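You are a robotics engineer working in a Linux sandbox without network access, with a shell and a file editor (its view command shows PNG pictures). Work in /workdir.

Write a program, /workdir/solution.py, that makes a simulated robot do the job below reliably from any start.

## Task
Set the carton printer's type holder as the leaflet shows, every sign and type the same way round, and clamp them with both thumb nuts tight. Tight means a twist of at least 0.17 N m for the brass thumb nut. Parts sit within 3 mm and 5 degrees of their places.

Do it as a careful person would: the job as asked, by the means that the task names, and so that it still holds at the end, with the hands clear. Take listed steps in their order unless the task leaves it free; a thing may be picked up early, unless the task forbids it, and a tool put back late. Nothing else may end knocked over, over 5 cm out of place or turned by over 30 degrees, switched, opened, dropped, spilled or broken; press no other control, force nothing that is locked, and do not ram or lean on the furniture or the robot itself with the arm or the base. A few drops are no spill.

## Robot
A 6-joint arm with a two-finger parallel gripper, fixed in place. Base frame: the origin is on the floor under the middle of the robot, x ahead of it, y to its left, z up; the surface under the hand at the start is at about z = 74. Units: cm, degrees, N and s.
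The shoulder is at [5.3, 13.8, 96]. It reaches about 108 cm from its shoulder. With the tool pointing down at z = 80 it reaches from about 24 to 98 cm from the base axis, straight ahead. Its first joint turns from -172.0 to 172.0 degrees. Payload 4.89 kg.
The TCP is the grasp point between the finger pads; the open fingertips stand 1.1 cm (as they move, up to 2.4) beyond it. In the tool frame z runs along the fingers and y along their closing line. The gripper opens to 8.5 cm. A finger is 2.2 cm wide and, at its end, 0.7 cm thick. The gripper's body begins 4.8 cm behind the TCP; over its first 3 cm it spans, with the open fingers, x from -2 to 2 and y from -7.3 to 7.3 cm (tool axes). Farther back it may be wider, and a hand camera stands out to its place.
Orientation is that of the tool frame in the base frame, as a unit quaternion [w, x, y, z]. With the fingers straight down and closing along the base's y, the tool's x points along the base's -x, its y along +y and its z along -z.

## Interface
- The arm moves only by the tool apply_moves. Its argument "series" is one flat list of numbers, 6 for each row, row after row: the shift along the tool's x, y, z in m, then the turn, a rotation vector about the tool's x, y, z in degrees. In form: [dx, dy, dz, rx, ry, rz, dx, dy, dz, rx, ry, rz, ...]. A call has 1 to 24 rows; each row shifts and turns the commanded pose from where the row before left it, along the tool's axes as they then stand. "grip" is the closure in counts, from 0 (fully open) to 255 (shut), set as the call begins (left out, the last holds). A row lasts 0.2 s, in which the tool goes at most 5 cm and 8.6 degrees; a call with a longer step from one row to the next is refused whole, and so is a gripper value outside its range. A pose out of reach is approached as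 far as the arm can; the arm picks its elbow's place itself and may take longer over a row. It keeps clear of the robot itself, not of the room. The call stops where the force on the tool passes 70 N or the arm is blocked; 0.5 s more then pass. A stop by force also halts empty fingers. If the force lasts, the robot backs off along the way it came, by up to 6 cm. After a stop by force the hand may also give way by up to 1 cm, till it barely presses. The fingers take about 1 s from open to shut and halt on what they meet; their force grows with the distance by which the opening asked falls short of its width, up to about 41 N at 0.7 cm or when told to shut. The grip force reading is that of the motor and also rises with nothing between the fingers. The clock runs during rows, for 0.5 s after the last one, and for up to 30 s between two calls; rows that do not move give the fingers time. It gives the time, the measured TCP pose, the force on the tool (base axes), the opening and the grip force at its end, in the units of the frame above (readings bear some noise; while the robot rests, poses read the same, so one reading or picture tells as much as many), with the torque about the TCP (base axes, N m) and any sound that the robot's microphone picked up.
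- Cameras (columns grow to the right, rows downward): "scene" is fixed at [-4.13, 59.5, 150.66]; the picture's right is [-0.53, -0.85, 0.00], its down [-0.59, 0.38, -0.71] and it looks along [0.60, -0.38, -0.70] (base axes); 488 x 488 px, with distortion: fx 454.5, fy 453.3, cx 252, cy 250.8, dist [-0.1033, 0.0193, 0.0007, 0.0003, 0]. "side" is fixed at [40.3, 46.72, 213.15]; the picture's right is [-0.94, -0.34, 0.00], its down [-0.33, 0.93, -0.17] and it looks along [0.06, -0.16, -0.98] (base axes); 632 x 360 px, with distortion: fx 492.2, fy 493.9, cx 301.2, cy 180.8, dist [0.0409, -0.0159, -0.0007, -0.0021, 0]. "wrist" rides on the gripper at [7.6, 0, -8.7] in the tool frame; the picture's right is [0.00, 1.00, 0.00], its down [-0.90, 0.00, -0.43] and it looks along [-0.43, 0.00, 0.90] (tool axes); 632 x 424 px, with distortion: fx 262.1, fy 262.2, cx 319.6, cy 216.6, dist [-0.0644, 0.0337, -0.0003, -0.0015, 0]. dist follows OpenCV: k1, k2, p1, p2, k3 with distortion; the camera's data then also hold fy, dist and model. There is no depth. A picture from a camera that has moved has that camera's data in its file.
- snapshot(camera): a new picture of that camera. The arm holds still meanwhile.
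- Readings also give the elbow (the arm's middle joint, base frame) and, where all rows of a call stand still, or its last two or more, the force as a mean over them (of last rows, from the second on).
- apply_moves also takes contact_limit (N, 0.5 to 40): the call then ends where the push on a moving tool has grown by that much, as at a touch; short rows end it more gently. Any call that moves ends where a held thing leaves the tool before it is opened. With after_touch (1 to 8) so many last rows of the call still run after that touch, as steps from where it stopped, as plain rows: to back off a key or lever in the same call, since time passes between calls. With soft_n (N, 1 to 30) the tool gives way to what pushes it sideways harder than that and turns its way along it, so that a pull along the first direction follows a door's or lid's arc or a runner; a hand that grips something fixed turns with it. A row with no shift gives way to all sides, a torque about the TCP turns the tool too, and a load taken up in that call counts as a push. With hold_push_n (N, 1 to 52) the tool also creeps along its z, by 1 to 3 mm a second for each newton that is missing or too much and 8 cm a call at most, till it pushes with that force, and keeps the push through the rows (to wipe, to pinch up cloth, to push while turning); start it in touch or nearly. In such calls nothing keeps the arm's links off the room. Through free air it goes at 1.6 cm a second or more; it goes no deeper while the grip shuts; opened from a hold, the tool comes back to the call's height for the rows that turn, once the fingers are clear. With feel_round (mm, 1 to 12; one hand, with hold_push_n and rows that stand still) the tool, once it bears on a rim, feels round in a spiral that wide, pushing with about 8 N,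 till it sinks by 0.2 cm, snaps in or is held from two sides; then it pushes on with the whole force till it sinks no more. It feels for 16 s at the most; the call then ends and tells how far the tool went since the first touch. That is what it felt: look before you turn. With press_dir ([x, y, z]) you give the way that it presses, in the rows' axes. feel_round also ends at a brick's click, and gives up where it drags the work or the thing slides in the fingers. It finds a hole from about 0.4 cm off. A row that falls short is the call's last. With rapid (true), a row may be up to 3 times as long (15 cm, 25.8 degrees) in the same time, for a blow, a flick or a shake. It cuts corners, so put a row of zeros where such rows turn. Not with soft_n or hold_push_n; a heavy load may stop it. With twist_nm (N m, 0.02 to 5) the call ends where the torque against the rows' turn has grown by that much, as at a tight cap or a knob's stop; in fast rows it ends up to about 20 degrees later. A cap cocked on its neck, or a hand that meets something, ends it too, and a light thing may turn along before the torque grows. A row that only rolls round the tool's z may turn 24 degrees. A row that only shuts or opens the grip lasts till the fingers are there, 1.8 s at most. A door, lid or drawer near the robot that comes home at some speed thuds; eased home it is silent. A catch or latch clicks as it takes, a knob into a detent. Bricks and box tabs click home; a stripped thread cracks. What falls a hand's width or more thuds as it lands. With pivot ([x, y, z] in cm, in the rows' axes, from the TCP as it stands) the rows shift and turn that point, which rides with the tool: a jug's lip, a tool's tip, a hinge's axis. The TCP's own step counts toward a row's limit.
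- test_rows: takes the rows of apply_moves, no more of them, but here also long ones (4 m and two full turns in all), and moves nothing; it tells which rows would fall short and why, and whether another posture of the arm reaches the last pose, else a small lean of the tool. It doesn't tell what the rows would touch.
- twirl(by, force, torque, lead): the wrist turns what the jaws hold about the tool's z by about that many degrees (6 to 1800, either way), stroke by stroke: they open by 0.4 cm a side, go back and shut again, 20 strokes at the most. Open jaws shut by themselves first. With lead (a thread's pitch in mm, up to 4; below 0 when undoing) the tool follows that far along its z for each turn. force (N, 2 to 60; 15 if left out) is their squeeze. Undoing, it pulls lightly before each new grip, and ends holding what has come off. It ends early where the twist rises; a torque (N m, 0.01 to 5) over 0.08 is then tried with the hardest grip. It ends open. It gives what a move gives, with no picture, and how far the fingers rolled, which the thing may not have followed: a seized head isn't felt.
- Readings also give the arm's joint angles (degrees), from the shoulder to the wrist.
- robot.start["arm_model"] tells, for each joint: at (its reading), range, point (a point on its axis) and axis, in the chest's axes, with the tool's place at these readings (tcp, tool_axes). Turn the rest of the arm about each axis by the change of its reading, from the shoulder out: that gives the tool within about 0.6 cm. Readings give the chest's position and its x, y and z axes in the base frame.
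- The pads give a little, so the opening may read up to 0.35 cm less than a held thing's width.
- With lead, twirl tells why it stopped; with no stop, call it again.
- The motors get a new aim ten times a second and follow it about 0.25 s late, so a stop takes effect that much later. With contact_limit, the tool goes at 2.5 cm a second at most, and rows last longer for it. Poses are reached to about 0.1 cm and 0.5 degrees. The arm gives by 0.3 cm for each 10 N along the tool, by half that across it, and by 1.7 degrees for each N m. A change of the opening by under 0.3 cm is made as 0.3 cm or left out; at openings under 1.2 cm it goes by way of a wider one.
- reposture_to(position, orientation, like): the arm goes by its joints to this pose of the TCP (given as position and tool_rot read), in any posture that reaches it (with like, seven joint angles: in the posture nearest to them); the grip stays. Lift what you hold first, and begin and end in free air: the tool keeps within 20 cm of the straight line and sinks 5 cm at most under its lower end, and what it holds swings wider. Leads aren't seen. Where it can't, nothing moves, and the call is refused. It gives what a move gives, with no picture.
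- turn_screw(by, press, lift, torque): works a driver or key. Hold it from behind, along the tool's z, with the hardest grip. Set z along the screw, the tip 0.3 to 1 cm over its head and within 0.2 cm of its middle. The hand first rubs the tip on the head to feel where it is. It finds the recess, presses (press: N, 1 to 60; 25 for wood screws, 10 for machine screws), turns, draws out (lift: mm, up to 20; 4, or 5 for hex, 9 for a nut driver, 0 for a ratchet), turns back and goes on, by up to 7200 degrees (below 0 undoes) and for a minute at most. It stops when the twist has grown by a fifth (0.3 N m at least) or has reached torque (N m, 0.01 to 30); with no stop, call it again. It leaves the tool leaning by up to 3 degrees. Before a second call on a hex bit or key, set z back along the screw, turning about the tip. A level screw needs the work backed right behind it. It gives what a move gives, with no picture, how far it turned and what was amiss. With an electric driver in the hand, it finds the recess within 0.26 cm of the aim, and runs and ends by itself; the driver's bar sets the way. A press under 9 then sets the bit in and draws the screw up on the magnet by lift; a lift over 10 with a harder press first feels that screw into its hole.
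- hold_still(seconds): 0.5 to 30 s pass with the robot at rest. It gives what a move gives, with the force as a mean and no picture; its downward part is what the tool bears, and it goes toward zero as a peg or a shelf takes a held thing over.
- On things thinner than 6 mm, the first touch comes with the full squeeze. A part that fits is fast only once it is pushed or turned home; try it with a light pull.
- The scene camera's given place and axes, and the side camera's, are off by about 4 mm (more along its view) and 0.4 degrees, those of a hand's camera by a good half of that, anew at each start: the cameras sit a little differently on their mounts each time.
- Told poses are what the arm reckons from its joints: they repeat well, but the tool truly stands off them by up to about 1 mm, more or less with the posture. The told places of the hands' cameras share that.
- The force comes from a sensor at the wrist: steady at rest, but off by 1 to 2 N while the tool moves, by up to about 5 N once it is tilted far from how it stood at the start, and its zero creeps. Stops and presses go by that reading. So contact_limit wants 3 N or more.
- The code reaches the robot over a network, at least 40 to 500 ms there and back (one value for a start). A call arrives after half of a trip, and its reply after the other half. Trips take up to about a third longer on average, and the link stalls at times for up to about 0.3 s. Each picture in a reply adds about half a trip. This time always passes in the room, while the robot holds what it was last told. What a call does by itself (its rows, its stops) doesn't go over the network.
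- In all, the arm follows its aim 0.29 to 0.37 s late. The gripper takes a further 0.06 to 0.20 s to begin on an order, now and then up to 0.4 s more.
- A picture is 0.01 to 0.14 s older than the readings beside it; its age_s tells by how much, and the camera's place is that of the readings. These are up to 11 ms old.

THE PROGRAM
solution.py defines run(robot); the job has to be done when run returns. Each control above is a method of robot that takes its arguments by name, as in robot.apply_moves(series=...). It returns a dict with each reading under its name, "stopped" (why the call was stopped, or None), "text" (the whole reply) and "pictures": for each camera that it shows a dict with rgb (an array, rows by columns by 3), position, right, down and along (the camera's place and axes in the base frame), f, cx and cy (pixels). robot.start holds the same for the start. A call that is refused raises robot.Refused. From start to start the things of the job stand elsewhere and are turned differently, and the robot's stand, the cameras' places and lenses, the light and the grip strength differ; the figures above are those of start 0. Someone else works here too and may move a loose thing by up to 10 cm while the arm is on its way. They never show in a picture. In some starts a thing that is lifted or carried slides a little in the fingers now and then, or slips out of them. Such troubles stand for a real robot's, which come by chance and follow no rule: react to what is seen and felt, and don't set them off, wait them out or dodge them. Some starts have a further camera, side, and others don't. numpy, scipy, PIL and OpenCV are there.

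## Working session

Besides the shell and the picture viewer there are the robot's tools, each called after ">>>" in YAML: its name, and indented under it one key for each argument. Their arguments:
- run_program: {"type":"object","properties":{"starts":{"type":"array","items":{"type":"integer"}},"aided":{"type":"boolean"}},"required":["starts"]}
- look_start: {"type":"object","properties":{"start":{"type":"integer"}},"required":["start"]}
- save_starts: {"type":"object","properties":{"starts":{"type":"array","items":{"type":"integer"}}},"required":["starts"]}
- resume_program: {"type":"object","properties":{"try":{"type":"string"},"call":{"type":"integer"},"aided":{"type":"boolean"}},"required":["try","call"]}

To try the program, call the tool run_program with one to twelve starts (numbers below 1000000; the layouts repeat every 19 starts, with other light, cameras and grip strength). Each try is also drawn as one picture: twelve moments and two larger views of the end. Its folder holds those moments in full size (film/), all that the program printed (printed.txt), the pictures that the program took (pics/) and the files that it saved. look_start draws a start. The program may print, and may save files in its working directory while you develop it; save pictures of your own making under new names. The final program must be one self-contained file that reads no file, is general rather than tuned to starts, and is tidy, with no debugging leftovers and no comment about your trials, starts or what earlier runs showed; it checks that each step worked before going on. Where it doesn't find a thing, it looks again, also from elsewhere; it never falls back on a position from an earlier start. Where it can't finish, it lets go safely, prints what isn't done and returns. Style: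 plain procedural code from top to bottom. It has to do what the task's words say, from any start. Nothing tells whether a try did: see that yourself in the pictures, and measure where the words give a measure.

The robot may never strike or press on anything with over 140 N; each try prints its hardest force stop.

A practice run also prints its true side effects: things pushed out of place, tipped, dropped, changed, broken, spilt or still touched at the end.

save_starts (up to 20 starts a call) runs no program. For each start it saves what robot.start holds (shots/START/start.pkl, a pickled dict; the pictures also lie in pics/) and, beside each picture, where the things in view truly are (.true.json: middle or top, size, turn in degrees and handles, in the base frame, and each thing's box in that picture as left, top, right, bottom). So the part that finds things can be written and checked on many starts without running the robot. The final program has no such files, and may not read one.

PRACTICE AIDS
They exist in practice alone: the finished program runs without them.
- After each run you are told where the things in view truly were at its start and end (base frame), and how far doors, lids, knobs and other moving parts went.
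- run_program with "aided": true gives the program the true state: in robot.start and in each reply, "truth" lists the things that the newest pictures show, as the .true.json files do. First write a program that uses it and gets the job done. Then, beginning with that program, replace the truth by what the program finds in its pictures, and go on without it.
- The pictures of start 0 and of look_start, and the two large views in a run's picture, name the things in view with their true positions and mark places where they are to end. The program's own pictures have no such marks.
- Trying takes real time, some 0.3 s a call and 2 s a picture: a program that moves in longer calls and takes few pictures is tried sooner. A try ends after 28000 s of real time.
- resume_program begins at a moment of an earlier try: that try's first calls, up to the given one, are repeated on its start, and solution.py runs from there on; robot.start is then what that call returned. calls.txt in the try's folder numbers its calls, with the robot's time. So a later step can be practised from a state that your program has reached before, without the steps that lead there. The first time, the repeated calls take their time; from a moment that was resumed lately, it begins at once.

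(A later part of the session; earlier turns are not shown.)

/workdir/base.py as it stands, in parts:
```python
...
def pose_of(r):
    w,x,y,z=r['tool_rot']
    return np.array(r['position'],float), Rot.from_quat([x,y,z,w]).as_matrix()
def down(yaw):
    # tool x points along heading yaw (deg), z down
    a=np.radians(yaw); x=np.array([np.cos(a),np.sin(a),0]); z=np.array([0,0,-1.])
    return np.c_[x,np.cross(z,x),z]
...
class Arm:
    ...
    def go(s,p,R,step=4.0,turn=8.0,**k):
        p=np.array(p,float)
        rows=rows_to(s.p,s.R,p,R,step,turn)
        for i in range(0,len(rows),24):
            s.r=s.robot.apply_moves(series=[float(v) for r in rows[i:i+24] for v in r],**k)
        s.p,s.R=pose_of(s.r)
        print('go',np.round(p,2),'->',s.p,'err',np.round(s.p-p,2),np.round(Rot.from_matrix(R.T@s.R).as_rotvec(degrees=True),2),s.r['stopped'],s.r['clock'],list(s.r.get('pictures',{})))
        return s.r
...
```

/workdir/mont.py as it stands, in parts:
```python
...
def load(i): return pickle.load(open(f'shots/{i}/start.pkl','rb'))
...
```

View /workdir/a0.png

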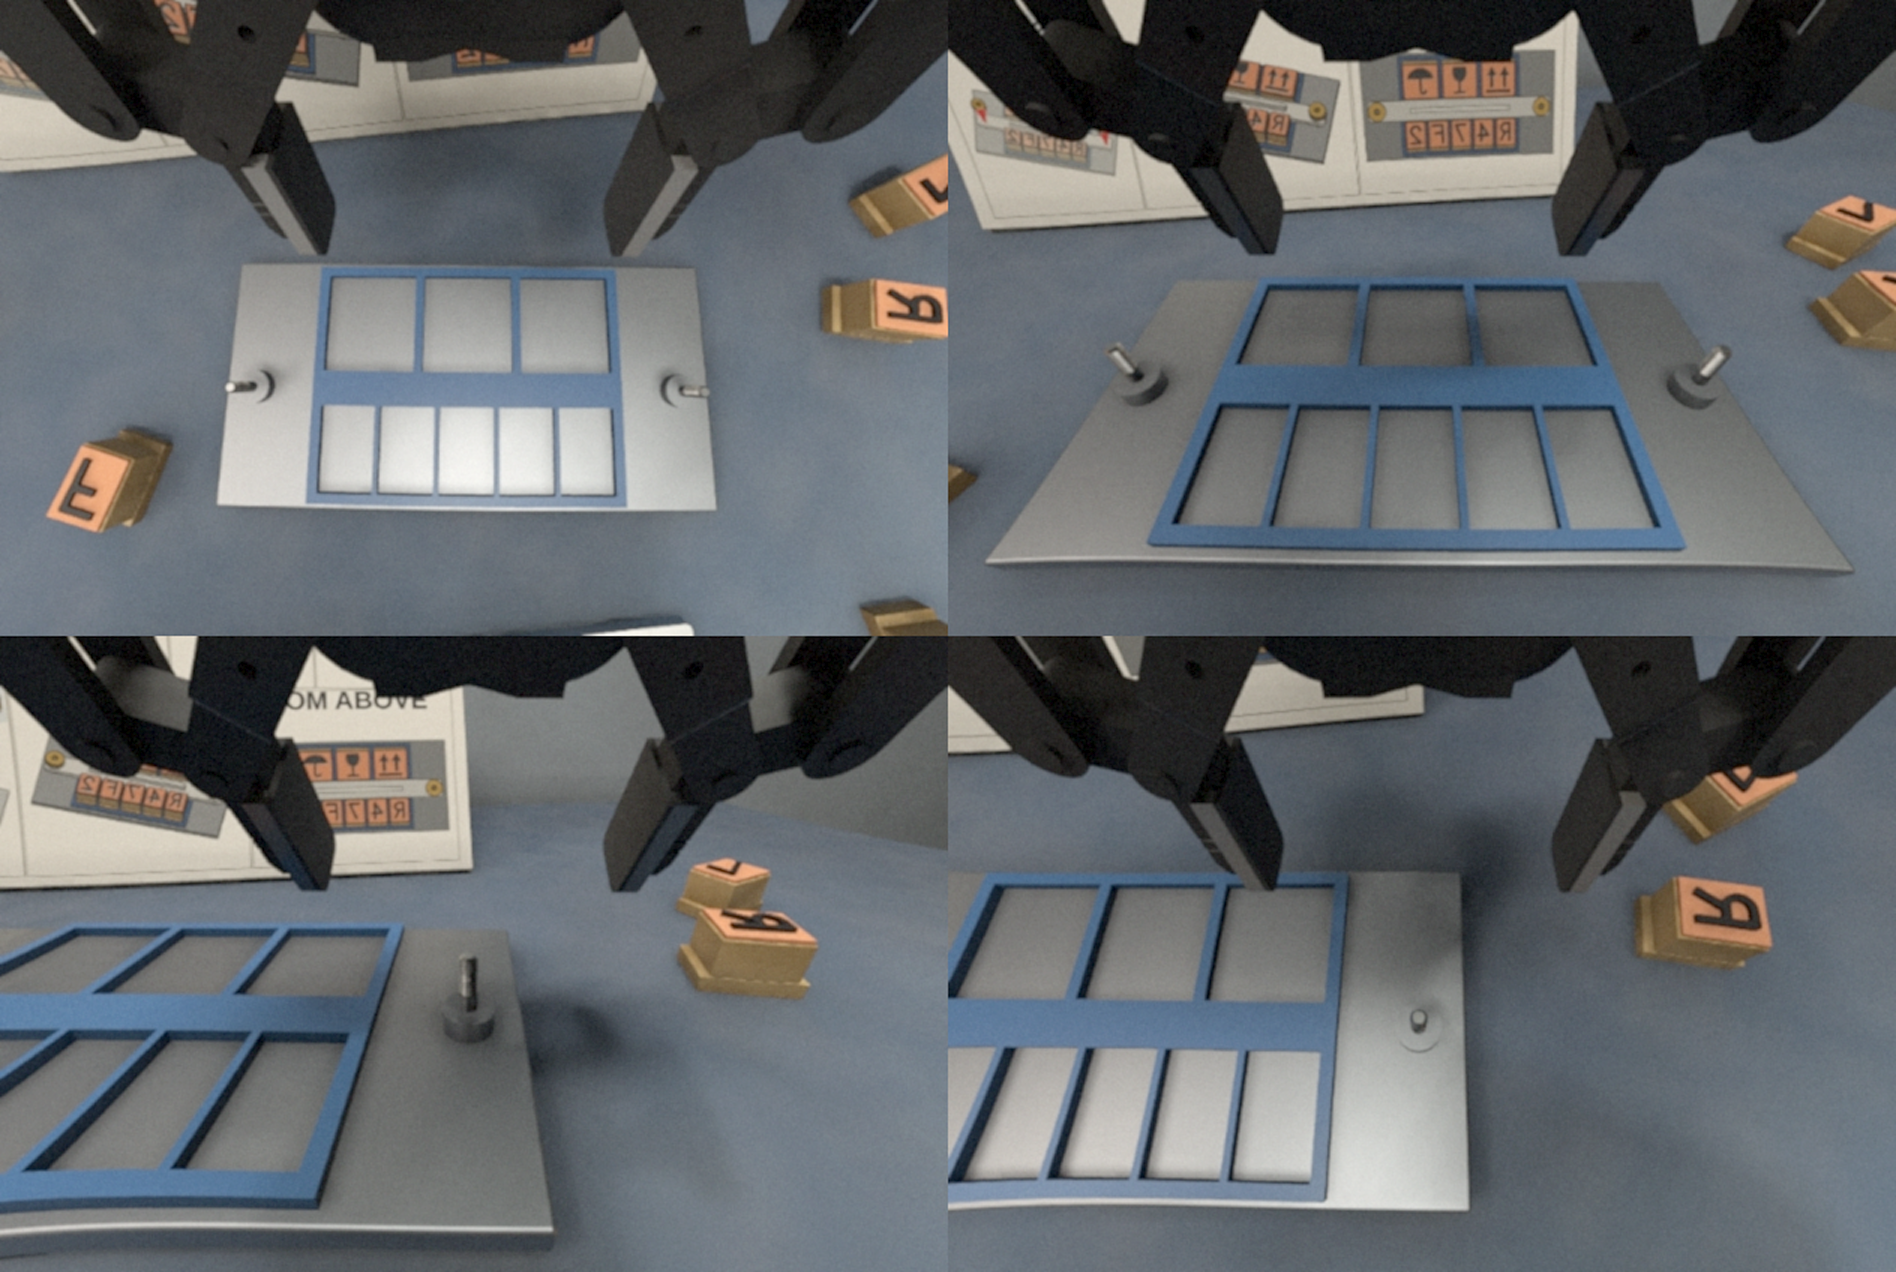

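View /workdir/a1.png

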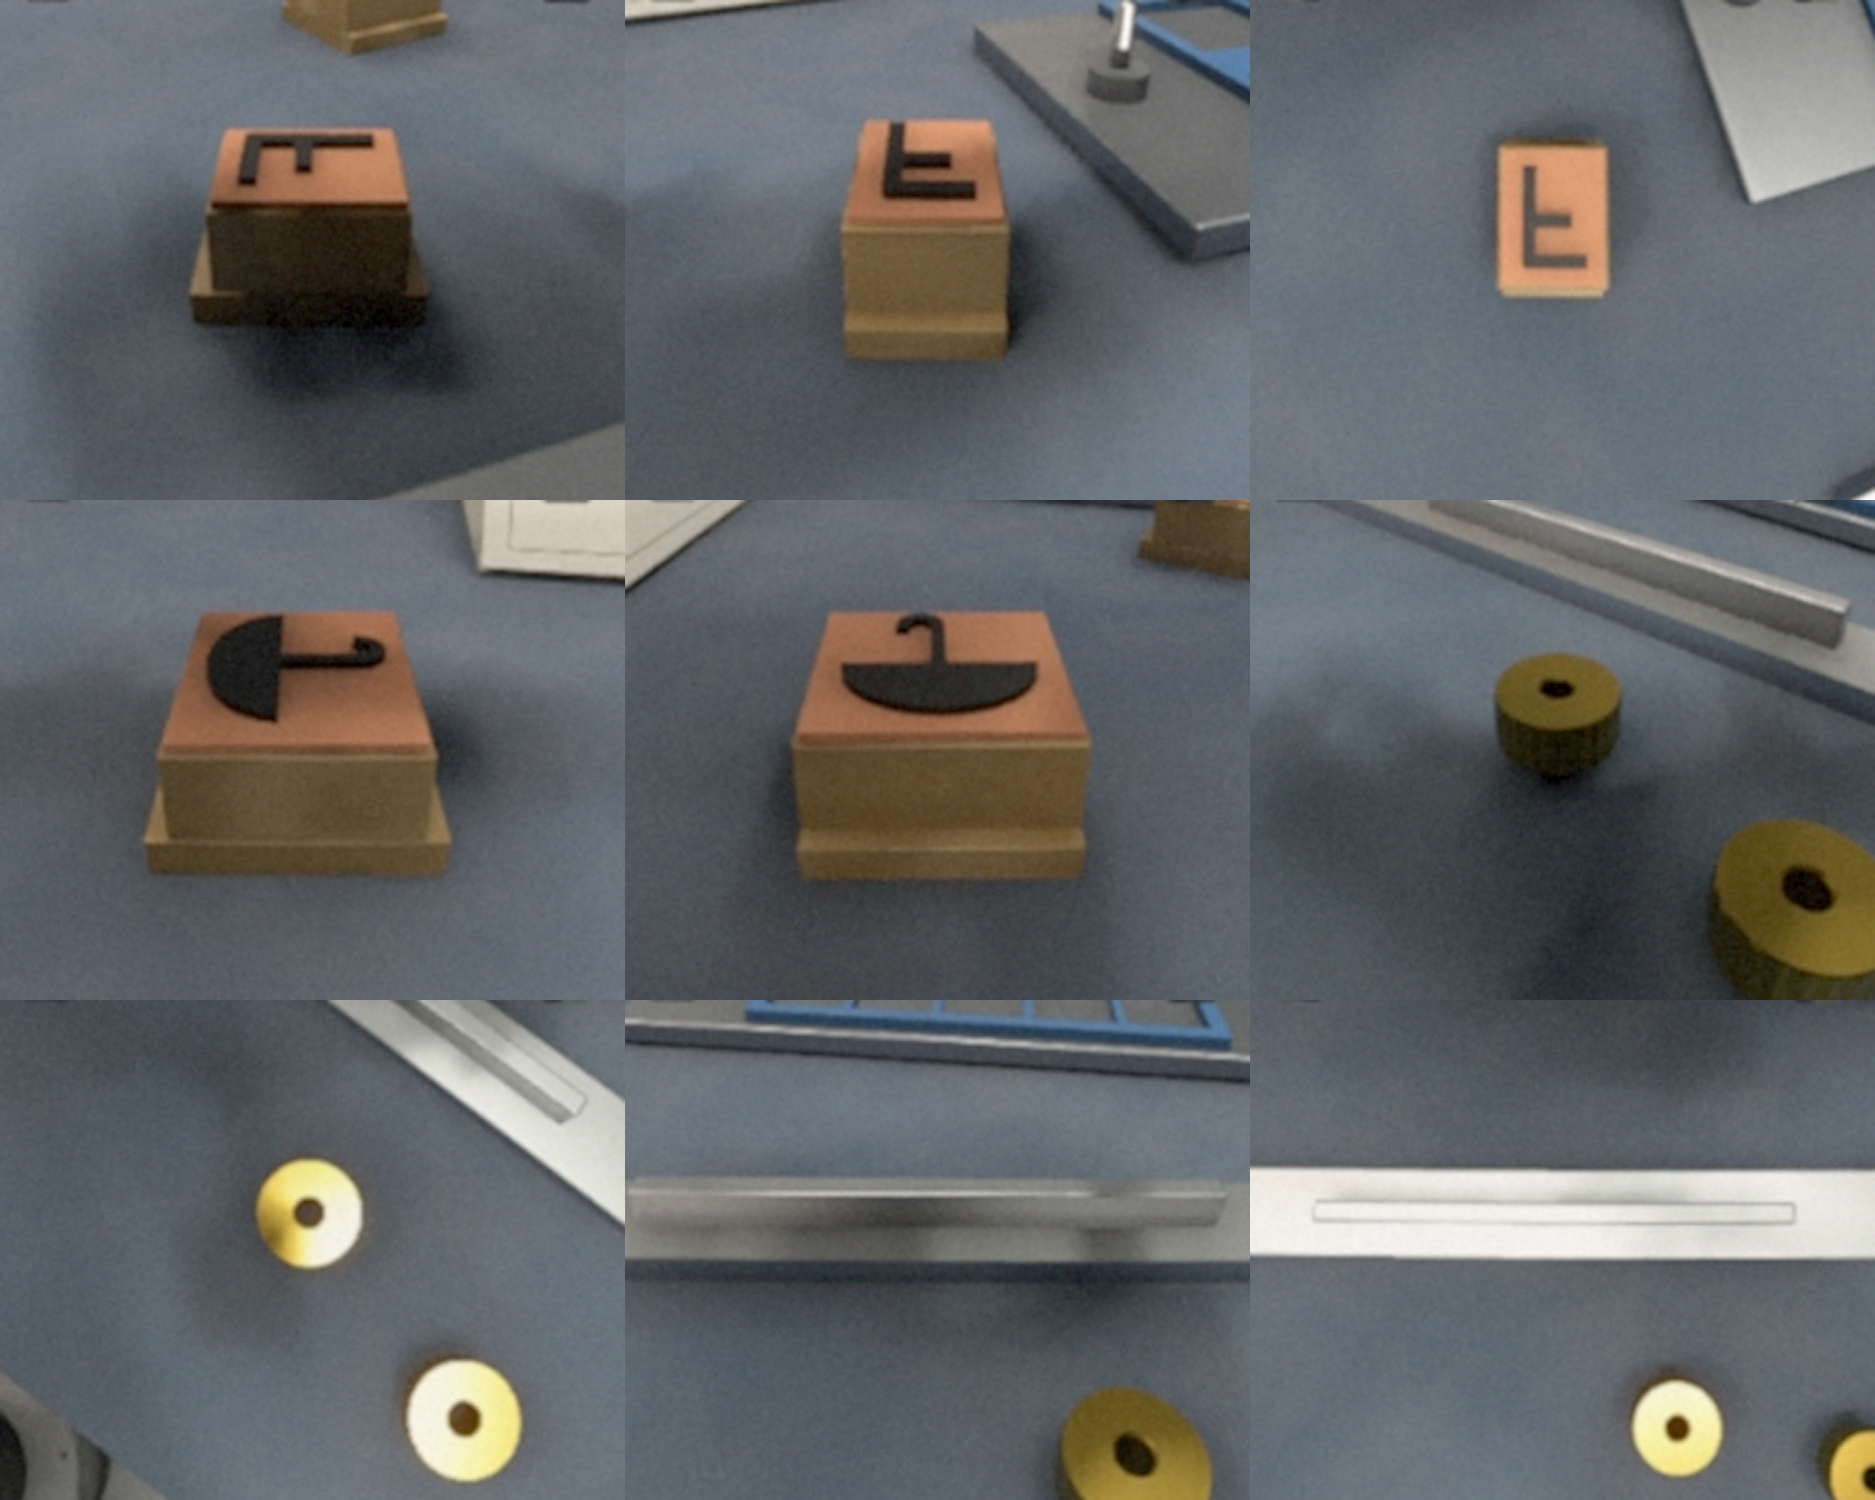

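```bash
cd /workdir && cat > dev.py <<'E'
import numpy as np, cv2, json, glob
def loadpic(f):
    d=json.load(open(f.replace('.png','.json')))
    for k in ('position','right','down','along','dist'): d[k]=np.array(d[k],float)
    d['rgb']=cv2.imread(f)[...,::-1].copy(); return d
def proj(c,P):
    Q=np.asarray(P,float)-c['position']
    z=Q@c['along']; x=Q@c['right']/z; y=Q@c['down']/z
    k1,k2,p1,p2,k3=c['dist']; r=x*x+y*y; g=1+r*(k1+r*(k2+r*k3))
    return np.stack([c['f']*(x*g+2*p1*x*y+p2*(r+2*x*x))+c['cx'],c['fy']*(y*g+p1*(r+2*y*y)+2*p2*x*y)+c['cy']],-1)
def rect(c,o,ex,ey,xr,yr,s):
    X,Y=np.meshgrid(np.arange(xr[0],xr[1],1/s),np.arange(yr[1],yr[0],-1/s))
    uv=proj(c,np.array(o)+X[...,None]*ex+Y[...,None]*ey).astype(np.float32)
    return cv2.remap(c['rgb'],uv[...,0],uv[...,1],cv2.INTER_CUBIC)
def axes(yaw):
    y=np.radians(yaw); return np.array([np.cos(y),np.sin(y),0]),np.array([-np.sin(y),np.cos(y),0])
def grid(im,xr,yr,s,step=1):
    im=im.copy(); o=im.copy()
    for x in np.arange(np.ceil(xr[0]/step)*step,xr[1],step):
        u=int(round((x-xr[0])*s)); cv2.line(o,(u,0),(u,im.shape[0]),(0,255,0),1); cv2.putText(im,'%g'%x,(u+2,12),0,0.4,(255,255,0))
    for y in np.arange(np.ceil(yr[0]/step)*step,yr[1],step):
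        v=int(round((yr[1]-y)*s)); cv2.line(o,(0,v),(im.shape[1],v),(0,255,0),1); cv2.putText(im,'%g'%y,(2,v-2),0,0.4,(255,255,0))
    return cv2.addWeighted(im,0.75,o,0.25,0)
def save(n,im,g=1.0): cv2.imwrite(n,(255*(np.clip(im,0,255)[...,::-1]/255.)**g).astype(np.uint8))
E
python3 - <<'E'
from dev import *
fs=sorted(glob.glob('runs/004_start0/pics/*wrist.png'))[1:]
C=[loadpic(f) for f in fs]
ex,ey=axes(-57)
xr,yr=(-15,15),(-8,8)
save('a0.png',np.vstack([grid(rect(C[i],[58.4,29.2,75.2],ex,ey,xr,yr,55),xr,yr,55) for i in (0,1)]),0.7)
print(open(fs[0].replace('.png','.json')).read())
E
```

```text
{"position": [58.43, 29.31, 96.83], "right": [-0.5477, 0.8366, -0.0014], "down": [0.8237, 0.5396, 0.1745], "along": [0.1467, 0.0944, -0.9847], "f": 262.1, "cx": 319.6, "cy": 216.6, "fy": 262.2, "dist": [-0.0644, 0.0337, -0.0003, -0.0015, 0], "model": "radial", "age_s": 0.127}
```

View /workdir/a0.png

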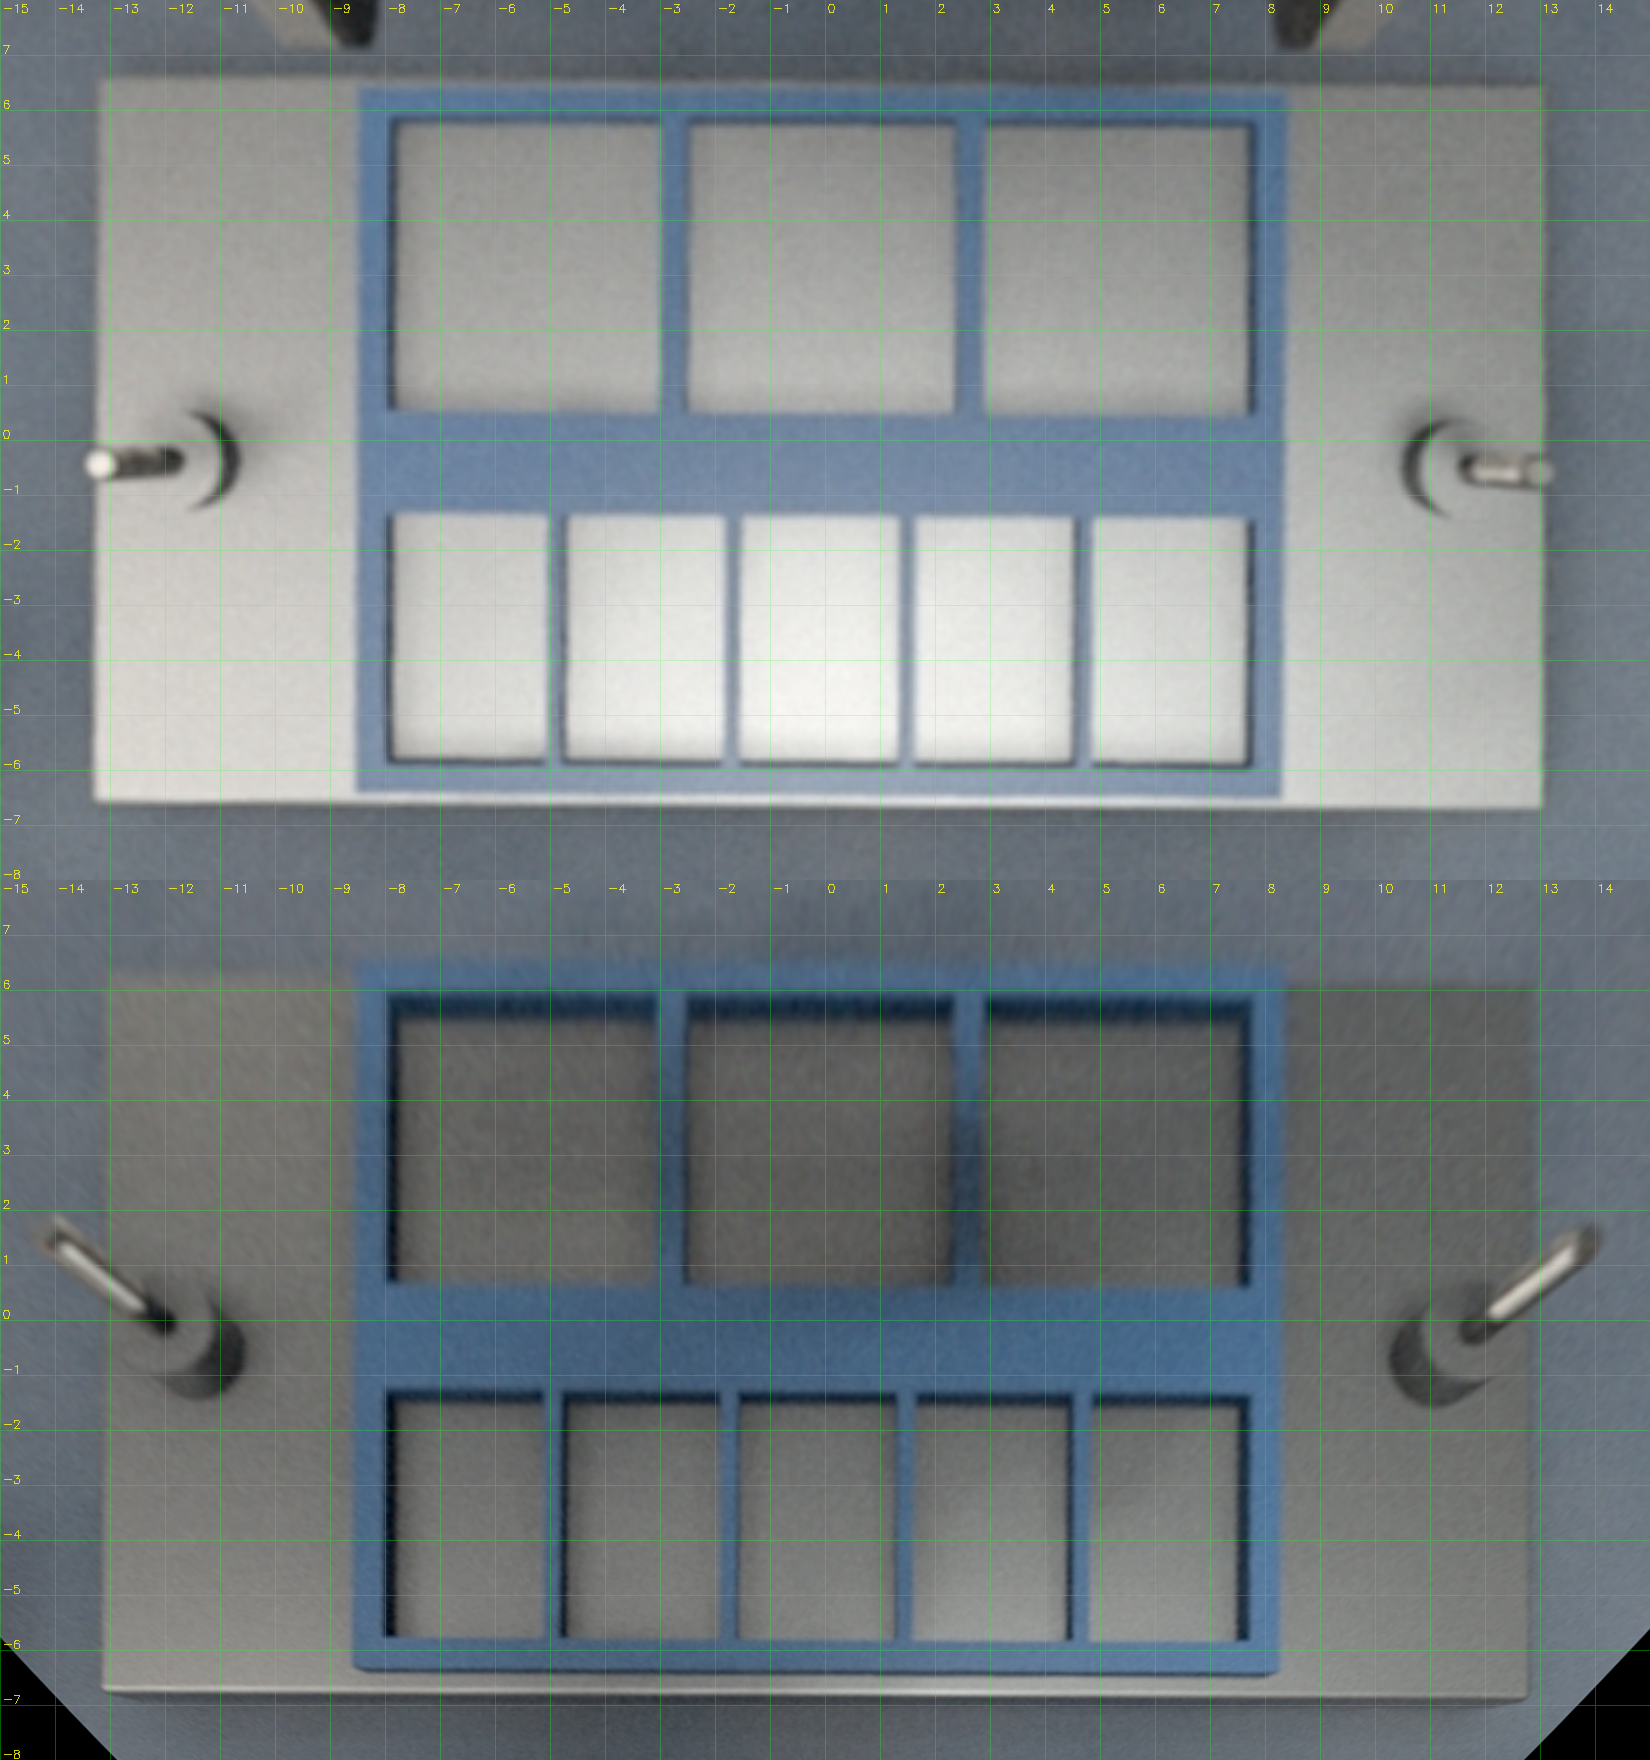

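```bash
cd /workdir && cat base.py > solution.py; cat >> solution.py <<'E'
def show(tag,r):
    p,R=pose_of(r); print(tag,p,np.round(Rot.from_matrix(down(180).T@R).as_rotvec(degrees=True),2),r['wrist_force'],r['ft_torque'],r['finger_gap'],r['finger_force'],r['stopped'],r['clock'])
def run(robot):
    a=Arm(robot)
    print([m for m in dir(robot) if not m.startswith('_')])
    a.go([62,-12,86],down(180)); a.go([52,-3,82],down(180))
    print(a.r.keys())
    for i in range(3): show('zero',robot.apply_moves(series=[0]*6))
    for i in range(2): show('hold',robot.hold_still(seconds=0.5))
    for i in range(6): show('x+.3mm',robot.apply_moves(series=[0.0003,0,0,0,0,0]))
    for i in range(4): show('y+1mm',robot.apply_moves(series=[0,0.001,0,0,0,0]))
    for i in range(4): show('y-1mm',robot.apply_moves(series=[0,-0.001,0,0,0,0]))
    for i in range(4): show('rz+.2',robot.apply_moves(series=[0,0,0,0,0,0.2]))
    for i in range(4): show('ry+.2',robot.apply_moves(series=[0,0,0,0,0.2,0]))
    for i in range(3):
        show('z+2cm',robot.apply_moves(series=[0,0,0.02,0,0,0]));show('z-2cm',robot.apply_moves(series=[0,0,-0.02,0,0,0]))
    for i in range(3):
        show('z+2cm',robot.apply_moves(series=[0,0,0.005,0,0,0]*4+[0]*12));show('z-2cm',robot.apply_moves(series=[0,0,-0.005,0,0,0]*4+[0]*12))
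    a.r=robot.hold_still(seconds=0.5); a.p,a.R=pose_of(a.r)
    for g in [0,30,60,90,110,130,150,170,190,200,210,220,230,240,255]:
        a.go([52,-4,78.5],down(180),grip=g)
        r=robot.apply_moves(series=[0]*6,grip=g); show('grip %d'%g,r)
        r=robot.apply_moves(series=[0,0,0.002,0,0,0]*20,contact_limit=4); show('   touch',r)
        if g==0: print(r['text'])
        a.p,a.R=pose_of(r)
    a.go([52,-4,80],down(180))
    for g in [250,240,230,225,220,215,210,200,195,190]:
        r=robot.apply_moves(series=[0]*6,grip=g); show('grip %d'%g,r)
    print(robot.test_rows(series=[0,0,0,0,0,200]))
    print(robot.test_rows(series=[-0.6,0,0,0,0,0]))
E
```

```text
(no output)
```

>>> run_program:
  starts: [0]

```text
start 0: the program ran to its end; ended at 176 s after 100 calls; force stops 0; side effects: none; picture: runs/005_start0/film.png
truly, at the start (base frame, cm): type holder middle [58.4, 29.2, 76.0], turned -57.0 degrees; arrows block middle [28.5, 38.6, 75.5], turned -85.0 degrees; glass block middle [29.8, 27.7, 75.5], turned 136.0 degrees; umbrella block middle [41.5, 57.9, 75.5], turned 48.0 degrees; letter ar type middle [74.8, 11.4, 75.5], turned -156.0 degrees; figure four type middle [72.4, -3.7, 75.5], turned -102.0 degrees; figure seven type middle [82.5, 12.7, 75.5], turned 61.0 degrees; letter ef type middle [43.6, 42.2, 75.5], turned 106.0 degrees; figure two type middle [49.3, 5.5, 75.5], turned -78.0 degrees; clamp bar middle [45.4, 21.9, 74.9], turned -51.0 degrees; brass thumb nut middle [45.3, 10.4, 74.7], turned 98.0 degrees; brass thumb nut middle [42.9, 15.5, 74.7], turned -102.0 degrees; letter tee type middle [59.4, 2.8, 75.5], turned -45.0 degrees; leaflet middle [73.8, 51.3, 87.3], turned -51.0 degrees
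truly, at the end (base frame, cm): type holder middle [58.4, 29.2, 76.0], turned -57.0 degrees; arrows block middle [28.5, 38.6, 75.5], turned -85.0 degrees; glass block middle [29.8, 27.7, 75.5], turned 136.0 degrees; umbrella block middle [41.5, 57.9, 75.5], turned 48.0 degrees; letter ar type middle [74.8, 11.4, 75.5], turned -156.0 degrees; figure four type middle [72.4, -3.7, 75.5], turned -102.0 degrees; figure seven type middle [82.5, 12.7, 75.5], turned 61.0 degrees; letter ef type middle [43.6, 42.2, 75.5], turned 106.0 degrees; figure two type middle [49.3, 5.5, 75.5], turned -78.0 degrees; clamp bar middle [45.4, 21.9, 74.9], turned -51.0 degrees; brass thumb nut middle [45.3, 10.4, 74.7], turned 98.0 degrees; brass thumb nut middle [42.9, 15.5, 74.7], turned -102.0 degrees; letter tee type middle [59.4, 2.8, 75.5], turned -45.0 degrees
3.98 78.49] err [ 0.02  0.02 -0.01] [ 0.11 -0.   -0.23] None 146.7 []
grip 240 [52.02 -3.98 78.48] [ 0.11 -0.   -0.23] [-0.1, 0.6, 0.2] [-0.09, 0.0, 0.0] 0.39 0.1 None 147.9
   touch [52.02 -3.97 76.38] [ 0.    0.   -0.23] [-0.1, 0.1, 0.3] [-0.01, -0.01, 0.01] 0.39 0.1 stopped in row 13: the force on the tool changed by as much as was asked; the commanded pose now lies on the row's line, as far along as the tool got 151.2
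go [52.  -4.  78.5] -> [52.04 -3.97 78.52] err [0.04 0.03 0.02] [ 0.11 -0.11  0.34] None 152.4 []
grip 255 [52.03 -3.96 78.52] [0.   0.   0.34] [-0.3, 0.4, -0.5] [-0.04, -0.02, -0.01] 0.0 33.3 None 153.6
   touch [52.03 -3.94 76.34] [0.   0.   0.34] [0.2, 0.5, 0.3] [-0.06, 0.03, 0.0] 0.0 33.2 stopped in row 13: the force on the tool changed by as much as was asked; the commanded pose now lies on the row's line, as far along as the tool got 157.0
go [52. -4. 80.] -> [51.93 -4.06 79.97] err [-0.07 -0.06 -0.03] [ 0.    0.   -0.23] None 158.2 []
grip 250 [51.94 -4.06 80.  ] [ 0.    0.   -0.23] [0.2, -0.3, -0.7] [0.06, 0.04, -0.01] 0.21 0.0 None 160.0
grip 240 [51.94 -4.06 80.  ] [ 0.    0.   -0.23] [0.1, -0.2, -0.8] [0.04, 0.02, 0.0] 0.6 0.1 None 161.9
grip 230 [51.94 -4.06 80.  ] [ 0.    0.   -0.23] [0.0, -0.1, -0.8] [0.03, 0.01, 0.0] 0.81 0.0 None 163.8
grip 225 [51.94 -4.06 80.  ] [ 0.    0.   -0.23] [0.1, -0.2, -1.0] [0.05, 0.02, 0.0] 0.99 0.1 None 165.6
grip 220 [51.94 -4.06 80.  ] [ 0.    0.   -0.23] [-0.2, -0.1, -1.0] [0.02, -0.02, 0.0] 0.99 0.0 None 166.8
grip 215 [51.94 -4.06 80.  ] [ 0.    0.   -0.23] [-0.1, -0.3, -0.6] [0.04, 0.01, -0.01] 1.29 0.0 None 168.7
grip 210 [51.94 -4.06 80.  ] [ 0.    0.   -0.23] [0.0, -0.4, -0.8] [0.06, 0.0, 0.0] 1.59 0.1 None 170.6
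grip 200 [51.94 -4.06 80.  ] [ 0.    0.   -0.23] [-0.2, -0.3, -0.9] [0.06, -0.02, 0.0] 1.89 0.0 None 172.4
grip 195 [51.94 -4.06 80.  ] [ 0.    0.   -0.23] [-0.3, 0.0, -0.9] [0.01, -0.03, -0.01] 1.89 0.1 None 173.7
grip 190 [51.94 -4.06 80.  ] [ 0.    0.   -0.23] [0.0, -0.1, -0.7] [0.03, 0.01, -0.01] 2.19 0.1 None 175.6
{'stopped': None, 'text': 'every row is in reach', 'every row is in reach': '', 'pictures': {}}
{'stopped': None, 'text': 'would fall short: row 1 (row 1: joint 3 at its end (1 is at the shoulder); short by 13.7 cm and 0.0 degrees; no clear posture reaches the last pose from here)', 'would fall short': 'row 1 (row 1: joint 3 at its end (1 is at the shoulder); short by 13.7 cm and 0.0 degrees; no clear posture reaches the last pose from here)', 'pictures': {}}
```

```bash
cd /workdir && cat $(ls -d runs/*|tail -1)/printed.txt | grep -v '^go' | cut -c1-900
```

```text
['Refused', 'start']
dict_keys(['stopped', 'text', 'clock', 'position', 'tool_rot', 'wrist_force', 'ft_torque', 'finger_gap', 'finger_force', 'joint angles', 'elbow', "joints allow a turn about the tool's z of", 'chest position', 'chest axes', 'pictures'])
zero [52.   -3.02 81.96] [ 0.11 -0.   -0.34] [0.1, 0.7, -0.4] [-0.09, 0.02, 0.0] 8.52 0.0 None 5.7
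zero [52.   -3.02 81.96] [ 0.11 -0.   -0.34] [0.2, 0.9, -0.3] [-0.12, 0.04, 0.01] 8.52 0.1 None 6.9
zero [52.   -3.02 81.96] [ 0.11 -0.   -0.34] [0.1, 1.0, 0.0] [-0.14, 0.03, 0.01] 8.52 0.0 None 8.1
hold [52.   -3.02 81.96] [ 0.11 -0.   -0.34] [0.2, 0.8, 0.1] [-0.12, 0.02, 0.0] 8.52 0.1 None 9.4
hold [52.   -3.02 81.97] [ 0.11 -0.   -0.34] [0.4, 1.0, -0.1] [-0.14, 0.05, 0.0] 8.52 0.1 None 10.6
x+.3mm [52.01 -3.02 81.97] [ 0.11 -0.   -0.34] [0.0, 0.8, 0.0] [-0.1, 0.01, -0.01] 8.52 0.1 None 11.8
x+.3mm [52.   -3.02 81.96] [ 0.11 -0.   -0.34] [-0.4, 0.7, 0.1] [-0.1, -0.04, 0.0] 8.52 0.1 None 12.9
x+.3mm [51.92 -2.98 81.94] [ 0.11 -0.   -0.34] [-0.2, 0.4, 0.4] [-0.05, -0.02, 0.01] 8.52 0.1 None 14.1
x+.3mm [51.92 -2.98 81.93] [ 0.11 -0.   -0.34] [0.2, 0.6, 0.5] [-0.09, 0.04, 0.0] 8.52 0.1 None 15.3
x+.3mm [51.87 -3.02 81.95] [ 0.11 -0.   -0.34] [0.1, 0.3, 0.1] [-0.03, 0.03, 0.0] 8.52 0.0 None 16.4
x+.3mm [51.87 -3.01 81.94] [ 0.11 -0.   -0.34] [0.1, 0.5, -0.1] [-0.06, 0.03, 0.0] 8.52 0.1 None 17.6
y+1mm [51.84 -2.88 81.95] [ 0.23 -0.   -0.34] [0.3, -0.3, 0.7] [0.05, 0.06, 0.01] 8.52 0.0 None 18.8
y+1mm [51.88 -2.85 81.96] [ 0.23 -0.   -0.34] [0.4, -0.6, 0.1] [0.09, 0.05, 0.0] 8.52 0.1 None 19.9
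y+1mm [51.85 -2.67 81.97] [ 0.23 -0.   -0.34] [0.4, 0.3, -0.3] [-0.03, 0.05, 0.01] 8.52 0.0 None 21.1
y+1mm [51.85 -2.67 81.97] [ 0.11 -0.   -0.34] [0.5, 0.3, -0.1] [-0.03, 0.07, 0.01] 8.52 0.1 None 22.4
y-1mm [51.85 -2.67 81.97] [ 0.11 -0.   -0.34] [0.6, 0.1, -0.1] [-0.01, 0.09, 0.0] 8.52 0.1 None 23.6
y-1mm [51.8  -2.78 81.97] [ 0.11 -0.   -0.34] [0.1, 0.5, 0.0] [-0.06, 0.01, 0.01] 8.52 0.1 None 24.7
y-1mm [51.82 -2.9  81.95] [ 0.11 -0.   -0.34] [0.0, 0.6, 0.5] [-0.07, 0.0, 0.0] 8.52 0.1 None 25.9
y-1mm [51.83 -3.01 81.97] [ 0.11 -0.   -0.34] [0.6, 0.4, 0.5] [-0.05, 0.09, 0.01] 8.52 0.1 None 27.0
rz+.2 [51.83 -2.99 81.98] [ 0.11 -0.    0.23] [0.5, 0.5, 0.8] [-0.06, 0.08, 0.0] 8.52 0.1 None 28.2
rz+.2 [51.83 -2.99 81.98] [ 0.11 -0.    0.23] [0.5, 0.9, 0.3] [-0.11, 0.08, 0.0] 8.52 0.1 None 29.4
rz+.2 [51.83 -2.99 81.98] [ 0.11 -0.    0.23] [0.6, 0.7, 0.4] [-0.1, 0.1, -0.01] 8.52 0.1 None 30.6
rz+.2 [51.83 -2.99 81.97] [ 0.11 -0.    0.8 ] [0.5, 0.1, 0.5] [-0.01, 0.07, -0.01] 8.52 0.0 None 31.7
ry+.2 [51.83 -2.99 81.97] [ 0.11 -0.    0.69] [0.3, 0.7, 0.2] [-0.09, 0.04, 0.01] 8.52 0.0 None 32.9
ry+.2 [51.84 -3.   81.98] [-0.11  0.46  0.69] [-0.2, 0.1, 0.3] [-0.02, -0.03, -0.01] 8.52 0.1 None 34.0
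ry+.2 [51.83 -3.   81.98] [-0.11  0.46  0.69] [0.1, 0.2, 0.3] [-0.03, 0.02, 0.0] 8.52 0.0 None 35.2
ry+.2 [51.84 -3.   81.98] [0.23 0.57 0.8 ] [-0.2, 0.3, 0.3] [-0.04, -0.04, 0.0] 8.52 0.0 None 36.4
z+2cm [51.85 -2.98 79.94] [0.34 0.69 0.69] [0.3, 0.6, 0.4] [-0.08, 0.05, 0.02] 8.52 0.0 None 37.5
z-2cm [51.82 -2.99 81.93] [0.34 0.57 0.69] [-0.2, 0.5, -0.3] [-0.06, -0.02, 0.0] 8.52 0.0 None 38.7
z+2cm [51.8  -2.97 79.96] [0.34 0.69 0.69] [0.4, 0.2, 0.3] [-0.02, 0.06, 0.01] 8.52 0.1 None 39.8
z-2cm [51.81 -2.97 81.93] [0.34 0.57 0.69] [0.5, 0.3, -0.4] [-0.05, 0.08, -0.02] 8.52 0.0 None 41.0
z+2cm [51.8  -2.98 79.97] [0.34 0.69 0.69] [0.3, 0.1, 0.4] [-0.02, 0.05, 0.01] 8.52 0.1 None 42.1
z-2cm [51.82 -2.98 81.98] [0.34 0.57 0.69] [-0.3, 0.2, -0.5] [-0.02, -0.03, -0.01] 8.52 0.1 None 43.3
z+2cm [51.77 -2.99 79.96] [0.34 0.69 0.69] [0.0, 0.0, 0.2] [0.01, 0.02, 0.01] 8.52 0.0 None 45.5
z-2cm [51.82 -3.01 81.92] [0.34 0.57 0.69] [-0.1, 0.0, 0.0] [0.01, 0.01, 0.0] 8.52 0.0 None 47.7
z+2cm [51.8  -3.01 79.98] [0.34 0.69 0.69] [-0.2, 0.6, 0.3] [-0.09, -0.03, 0.01] 8.52 0.0 None 49.9
z-2cm [51.81 -3.04 81.99] [0.34 0.57 0.69] [0.2, 0.0, -0.5] [0.01, 0.04, 0.0] 8.52 0.1 None 52.0
z+2cm [51.78 -2.99 79.98] [0.34 0.69 0.69] [-0.1, 0.4, 0.7] [-0.04, 0.0, 0.02] 8.52 0.1 None 54.2
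z-2cm [51.77 -3.03 81.99] [0.34 0.57 0.69] [0.3, 0.4, -0.4] [-0.05, 0.05, 0.0] 8.52 0.0 None 56.4
grip 0 [52.08 -3.96 78.48] [-0.11 -0.11 -0.11] [0.0, 0.4, 0.4] [-0.05, 0.02, 0.02] 8.52 0.0 None 60.1
   touch [52.06 -3.92 75.02] [-0.34 -0.11 -0.11] [-0.4, -0.4, 1.5] [0.04, -0.03, 0.0] 8.52 0.1 stopped in row 20: the force on the tool changed by as much as was asked; the commanded pose now lies on the row's line, as far along as the tool got 64.9
clock: 64.9
position: [52.06, -3.92, 75.02]
tool_rot: [0.001, -0.001, 1.0, 0.003]
wrist_force: [-0.4, -0.4, 1.5]
ft_torque: [0.04, -0.03, 0.0]
finger_gap: 8.52
finger_force: 0.1
joint angles: [-21.9, 24.4, 0.0, 130.5, 154.8, 89.7, -22.0]
elbow: [22.49, -5.92, 134.71]
joints allow a turn about the tool's z of: [190.0, -150.0]
chest position: [-0.0, -0.02, 96.01]
chest axes: [[1.0, 0.0, 0.0], [0.0, 1.0, 0.0], [0.0, 0.0, 1.0]]
stopped in row 20: the force on the tool changed by as much as was asked; the commanded pose now lies on the row's line, as far along as the tool got
grip 30 [51.97 -4.02 78.51] [-0.23 -0.11 -0.11] [-0.4, 0.7, -0.2] [-0.1, -0.05, -0.01] 7.53 0.1 None 68.0
   touch [52.   -4.04 75.4 ] [-0.34 -0.11 -0.11] [-0.6, 0.1, 0.5] [-0.01, -0.04, 0.01] 7.53 0.1 stopped in row 18: the force on the tool changed by as much as was asked; the commanded pose now lies on the row's line, as far along as the tool got 72.4
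grip 60 [52.   -3.97 78.46] [0.23 0.23 0.46] [-0.5, -0.3, 0.3] [0.05, -0.07, -0.01] 6.51 0.0 None 74.8
   touch [51.97 -3.98 75.73] [0.11 0.23 0.46] [-0.3, 0.5, 1.1] [-0.08, -0.03, 0.01] 6.51 0.1 stopped in row 16: the force on the tool changed by as much as was asked; the commanded pose now lies on the row's line, as far along as the tool got 78.9
grip 90 [52.02 -4.02 78.51] [ 0.23  0.23 -0.11] [-0.4, -0.1, -0.4] [0.02, -0.04, -0.01] 5.52 0.1 None 82.0
   touch [52.02 -4.   75.98] [ 0.11  0.23 -0.11] [-0.1, 0.2, 1.3] [-0.03, 0.0, 0.0] 5.52 0.3 stopped in row 15: the force on the tool changed by as much as was asked; the commanded pose now lies on the row's line, as far along as the tool got 85.8
grip 110 [52.02 -4.   78.47] [ 0.34 -0.23 -0.11] [-0.5, 0.8, -0.2] [-0.1, -0.06, -0.01] 4.83 0.0 None 88.8
   touch [52.03 -3.99 76.09] [ 0.34 -0.23 -0.11] [0.1, 0.1, 1.0] [0.0, 0.03, 0.02] 4.83 0.1 stopped in row 14: the force on the tool changed by as much as was asked; the commanded pose now lies on the row's line, as far along as the tool got 92.5
grip 130 [52.01 -3.99 78.48] [-0.34  0.   -0.11] [-0.2, 0.3, 0.4] [-0.03, -0.02, 0.0] 4.11 0.1 None 95.6
   touch [52.01 -4.   76.16] [-0.34  0.   -0.11] [-0.4, -0.5, 0.7] [0.1, -0.09, 0.0] 4.17 0.1 stopped in row 14: the force on the tool changed by as much as was asked; the commanded pose now lies on the row's line, as far along as the tool got 99.2
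grip 150 [52.01 -4.01 78.51] [ 0.11  0.23 -0.11] [0.0, -0.2, -0.7] [0.01, 0.02, -0.01] 3.57 0.1 None 102.3
   touch [52.03 -4.02 76.28] [ 0.11  0.23 -0.11] [-0.3, 0.5, 1.6] [-0.03, -0.01, 0.02] 3.57 0.4 stopped in row 14: the force on the tool changed by as much as was asked; the commanded pose now lies on the row's line, as far along as the tool got 105.8
grip 170 [51.92 -3.93 78.44] [ 0.34 -0.23  0.46] [0.1, 0.4, -1.0] [-0.05, 0.03, -0.02] 2.85 0.0 None 108.9
   touch [51.94 -3.97 76.32] [ 0.34 -0.23  0.34] [-0.2, 0.5, 0.9] [-0.06, -0.05, 0.0] 2.85 0.0 stopped in row 13: the force on the tool changed by as much as was asked; the commanded pose now lies on the row's line, as far along as the tool got 112.3
grip 190 [52.   -4.   78.48] [-0.34  0.   -0.11] [-0.3, -0.4, -0.4] [0.07, -0.03, -0.01] 2.16 0.1 None 115.4
   touch [52.03 -4.03 76.37] [-0.34  0.   -0.11] [-0.2, 0.3, 1.1] [-0.03, 0.01, 0.02] 2.16 0.1 stopped in row 13: the force on the tool changed by as much as was asked; the commanded pose now lies on the row's line, as far along as the tool got 118.9
grip 200 [52.02 -3.98 78.48] [ 0.11  0.11 -0.11] [-0.1, 0.3, -1.3] [-0.04, 0.01, -0.01] 1.83 0.0 None 122.0
   touch [52.02 -4.01 76.39] [ 0.    0.11 -0.11] [0.0, 1.0, 0.3] [-0.14, 0.0, 0.02] 1.83 0.1 stopped in row 13: the force on the tool changed by as much as was asked; the commanded pose now lies on the row's line, as far along as the tool got 125.4
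grip 210 [51.93 -3.95 78.48] [ 0.11  0.11 -0.11] [-0.1, 0.5, -0.6] [-0.06, 0.0, 0.0] 1.56 0.1 None 128.5
   touch [51.99 -4.   76.39] [ 0.    0.11 -0.11] [0.0, 0.6, 0.9] [-0.06, 0.01, 0.01] 1.56 0.2 stopped in row 13: the force on the tool changed by as much as was asked; the commanded pose now lies on the row's line, as far along as the tool got 132.0
grip 220 [51.97 -4.   78.51] [ 0.11 -0.11  0.46] [0.3, 0.5, 0.0] [-0.05, 0.04, -0.02] 1.17 0.0 None 135.0
   touch [51.97 -4.   76.39] [ 0.11 -0.11  0.46] [-0.2, 0.4, 0.9] [-0.05, -0.02, 0.01] 1.17 0.0 stopped in row 13: the force on the tool changed by as much as was asked; the commanded pose now lies on the row's line, as far along as the tool got 138.4
grip 230 [51.95 -3.97 78.46] [ 0.11 -0.11 -0.23] [-0.3, 0.7, 0.0] [-0.07, -0.02, -0.01] 0.87 0.1 None 141.4
   touch [51.98 -4.01 76.39] [-0.   -0.11 -0.23] [-0.3, 1.0, 1.3] [-0.11, -0.02, 0.01] 0.87 0.5 stopped in row 13: the force on the tool changed by as much as was asked; the commanded pose now lies on the row's line, as far along as the tool got 144.8
grip 240 [52.02 -3.98 78.48] [ 0.11 -0.   -0.23] [-0.1, 0.6, 0.2] [-0.09, 0.0, 0.0] 0.39 0.1 None 147.9
   touch [52.02 -3.97 76.38] [ 0.    0.   -0.23] [-0.1, 0.1, 0.3] [-0.01, -0.01, 0.01] 0.39 0.1 stopped in row 13: the force on the tool changed by as much as was asked; the commanded pose now lies on the row's line, as far along as the tool got 151.2
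grip 255 [52.03 -3.96 78.52] [0.   0.   0.34] [-0.3, 0.4, -0.5] [-0.04, -0.02, -0.01] 0.0 33.3 None 153.6
   touch [52.03 -3.94 76.34] [0.   0.   0.34] [0.2, 0.5, 0.3] [-0.06, 0.03, 0.0] 0.0 33.2 stopped in row 13: the force on the tool changed by as much as was asked; the commanded pose now lies on the row's line, as far along as the tool got 157.0
grip 250 [51.94 -4.06 80.  ] [ 0.    0.   -0.23] [0.2, -0.3, -0.7] [0.06, 0.04, -0.01] 0.21 0.0 None 160.0
grip 240 [51.94 -4.06 80.  ] [ 0.    0.   -0.23] [0.1, -0.2, -0.8] [0.04, 0.02, 0.0] 0.6 0.1 None 161.9
grip 230 [51.94 -4.06 80.  ] [ 0.    0.   -0.23] [0.0, -0.1, -0.8] [0.03, 0.01, 0.0] 0.81 0.0 None 163.8
grip 225 [51.94 -4.06 80.  ] [ 0.    0.   -0.23] [0.1, -0.2, -1.0] [0.05, 0.02, 0.0] 0.99 0.1 None 165.6
grip 220 [51.94 -4.06 80.  ] [ 0.    0.   -0.23] [-0.2, -0.1, -1.0] [0.02, -0.02, 0.0] 0.99 0.0 None 166.8
grip 215 [51.94 -4.06 80.  ] [ 0.    0.   -0.23] [-0.1, -0.3, -0.6] [0.04, 0.01, -0.01] 1.29 0.0 None 168.7
grip 210 [51.94 -4.06 80.  ] [ 0.    0.   -0.23] [0.0, -0.4, -0.8] [0.06, 0.0, 0.0] 1.59 0.1 None 170.6
grip 200 [51.94 -4.06 80.  ] [ 0.    0.   -0.23] [-0.2, -0.3, -0.9] [0.06, -0.02, 0.0] 1.89 0.0 None 172.4
grip 195 [51.94 -4.06 80.  ] [ 0.    0.   -0.23] [-0.3, 0.0, -0.9] [0.01, -0.03, -0.01] 1.89 0.1 None 173.7
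grip 190 [51.94 -4.06 80.  ] [ 0.    0.   -0.23] [0.0, -0.1, -0.7] [0.03, 0.01, -0.01] 2.19 0.1 None 175.6
{'stopped': None, 'text': 'every row is in reach', 'every row is in reach': '', 'pictures': {}}
{'stopped': None, 'text': 'would fall short: row 1 (row 1: joint 3 at its end (1 is at the shoulder); short by 13.7 cm and 0.0 degrees; no clear posture reaches the last pose from here)', 'would fall short': 'row 1 (row 1: joint 3 at its end (1 is at the shoulder); short by 13.7 cm and 0.0 degrees; no clear posture reaches the last pose from here)', 'pictures': {}}
```

```bash
cd /workdir && cat base.py > solution.py; cat >> solution.py <<'E'
def show(tag,r):
    p,R=pose_of(r); print(tag,*p,*np.round(Rot.from_matrix(down(130).T@R).as_rotvec(degrees=True),2))
def run(robot):
    a=Arm(robot)
    a.go([58,24,85],down(130))
    for tag,row,n in [('x',[0.0002,0,0,0,0,0],25),('-x',[-0.0002,0,0,0,0,0],25),('y',[0,0.0002,0,0,0,0],25),('z',[0,0,0.0002,0,0,0],25),('rz',[0,0,0,0,0,0.1],20),('-rz',[0,0,0,0,0,-0.1],20),('ry',[0,0,0,0,0.1,0],15),('-ry',[0,0,0,0,-0.1,0],15)]:
        for i in range(n): show(tag,robot.apply_moves(series=row))
    for i in range(8):
        robot.apply_moves(series=[0,0,0,0,0,3]); show('back3',robot.apply_moves(series=[0,0,0,0,0,-3]))
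    for i in range(8):
        robot.apply_moves(series=[0.01,0,0,0,0,0]); show('back1',robot.apply_moves(series=[-0.01,0,0,0,0,0]))
E
```

```text
(no output)
```

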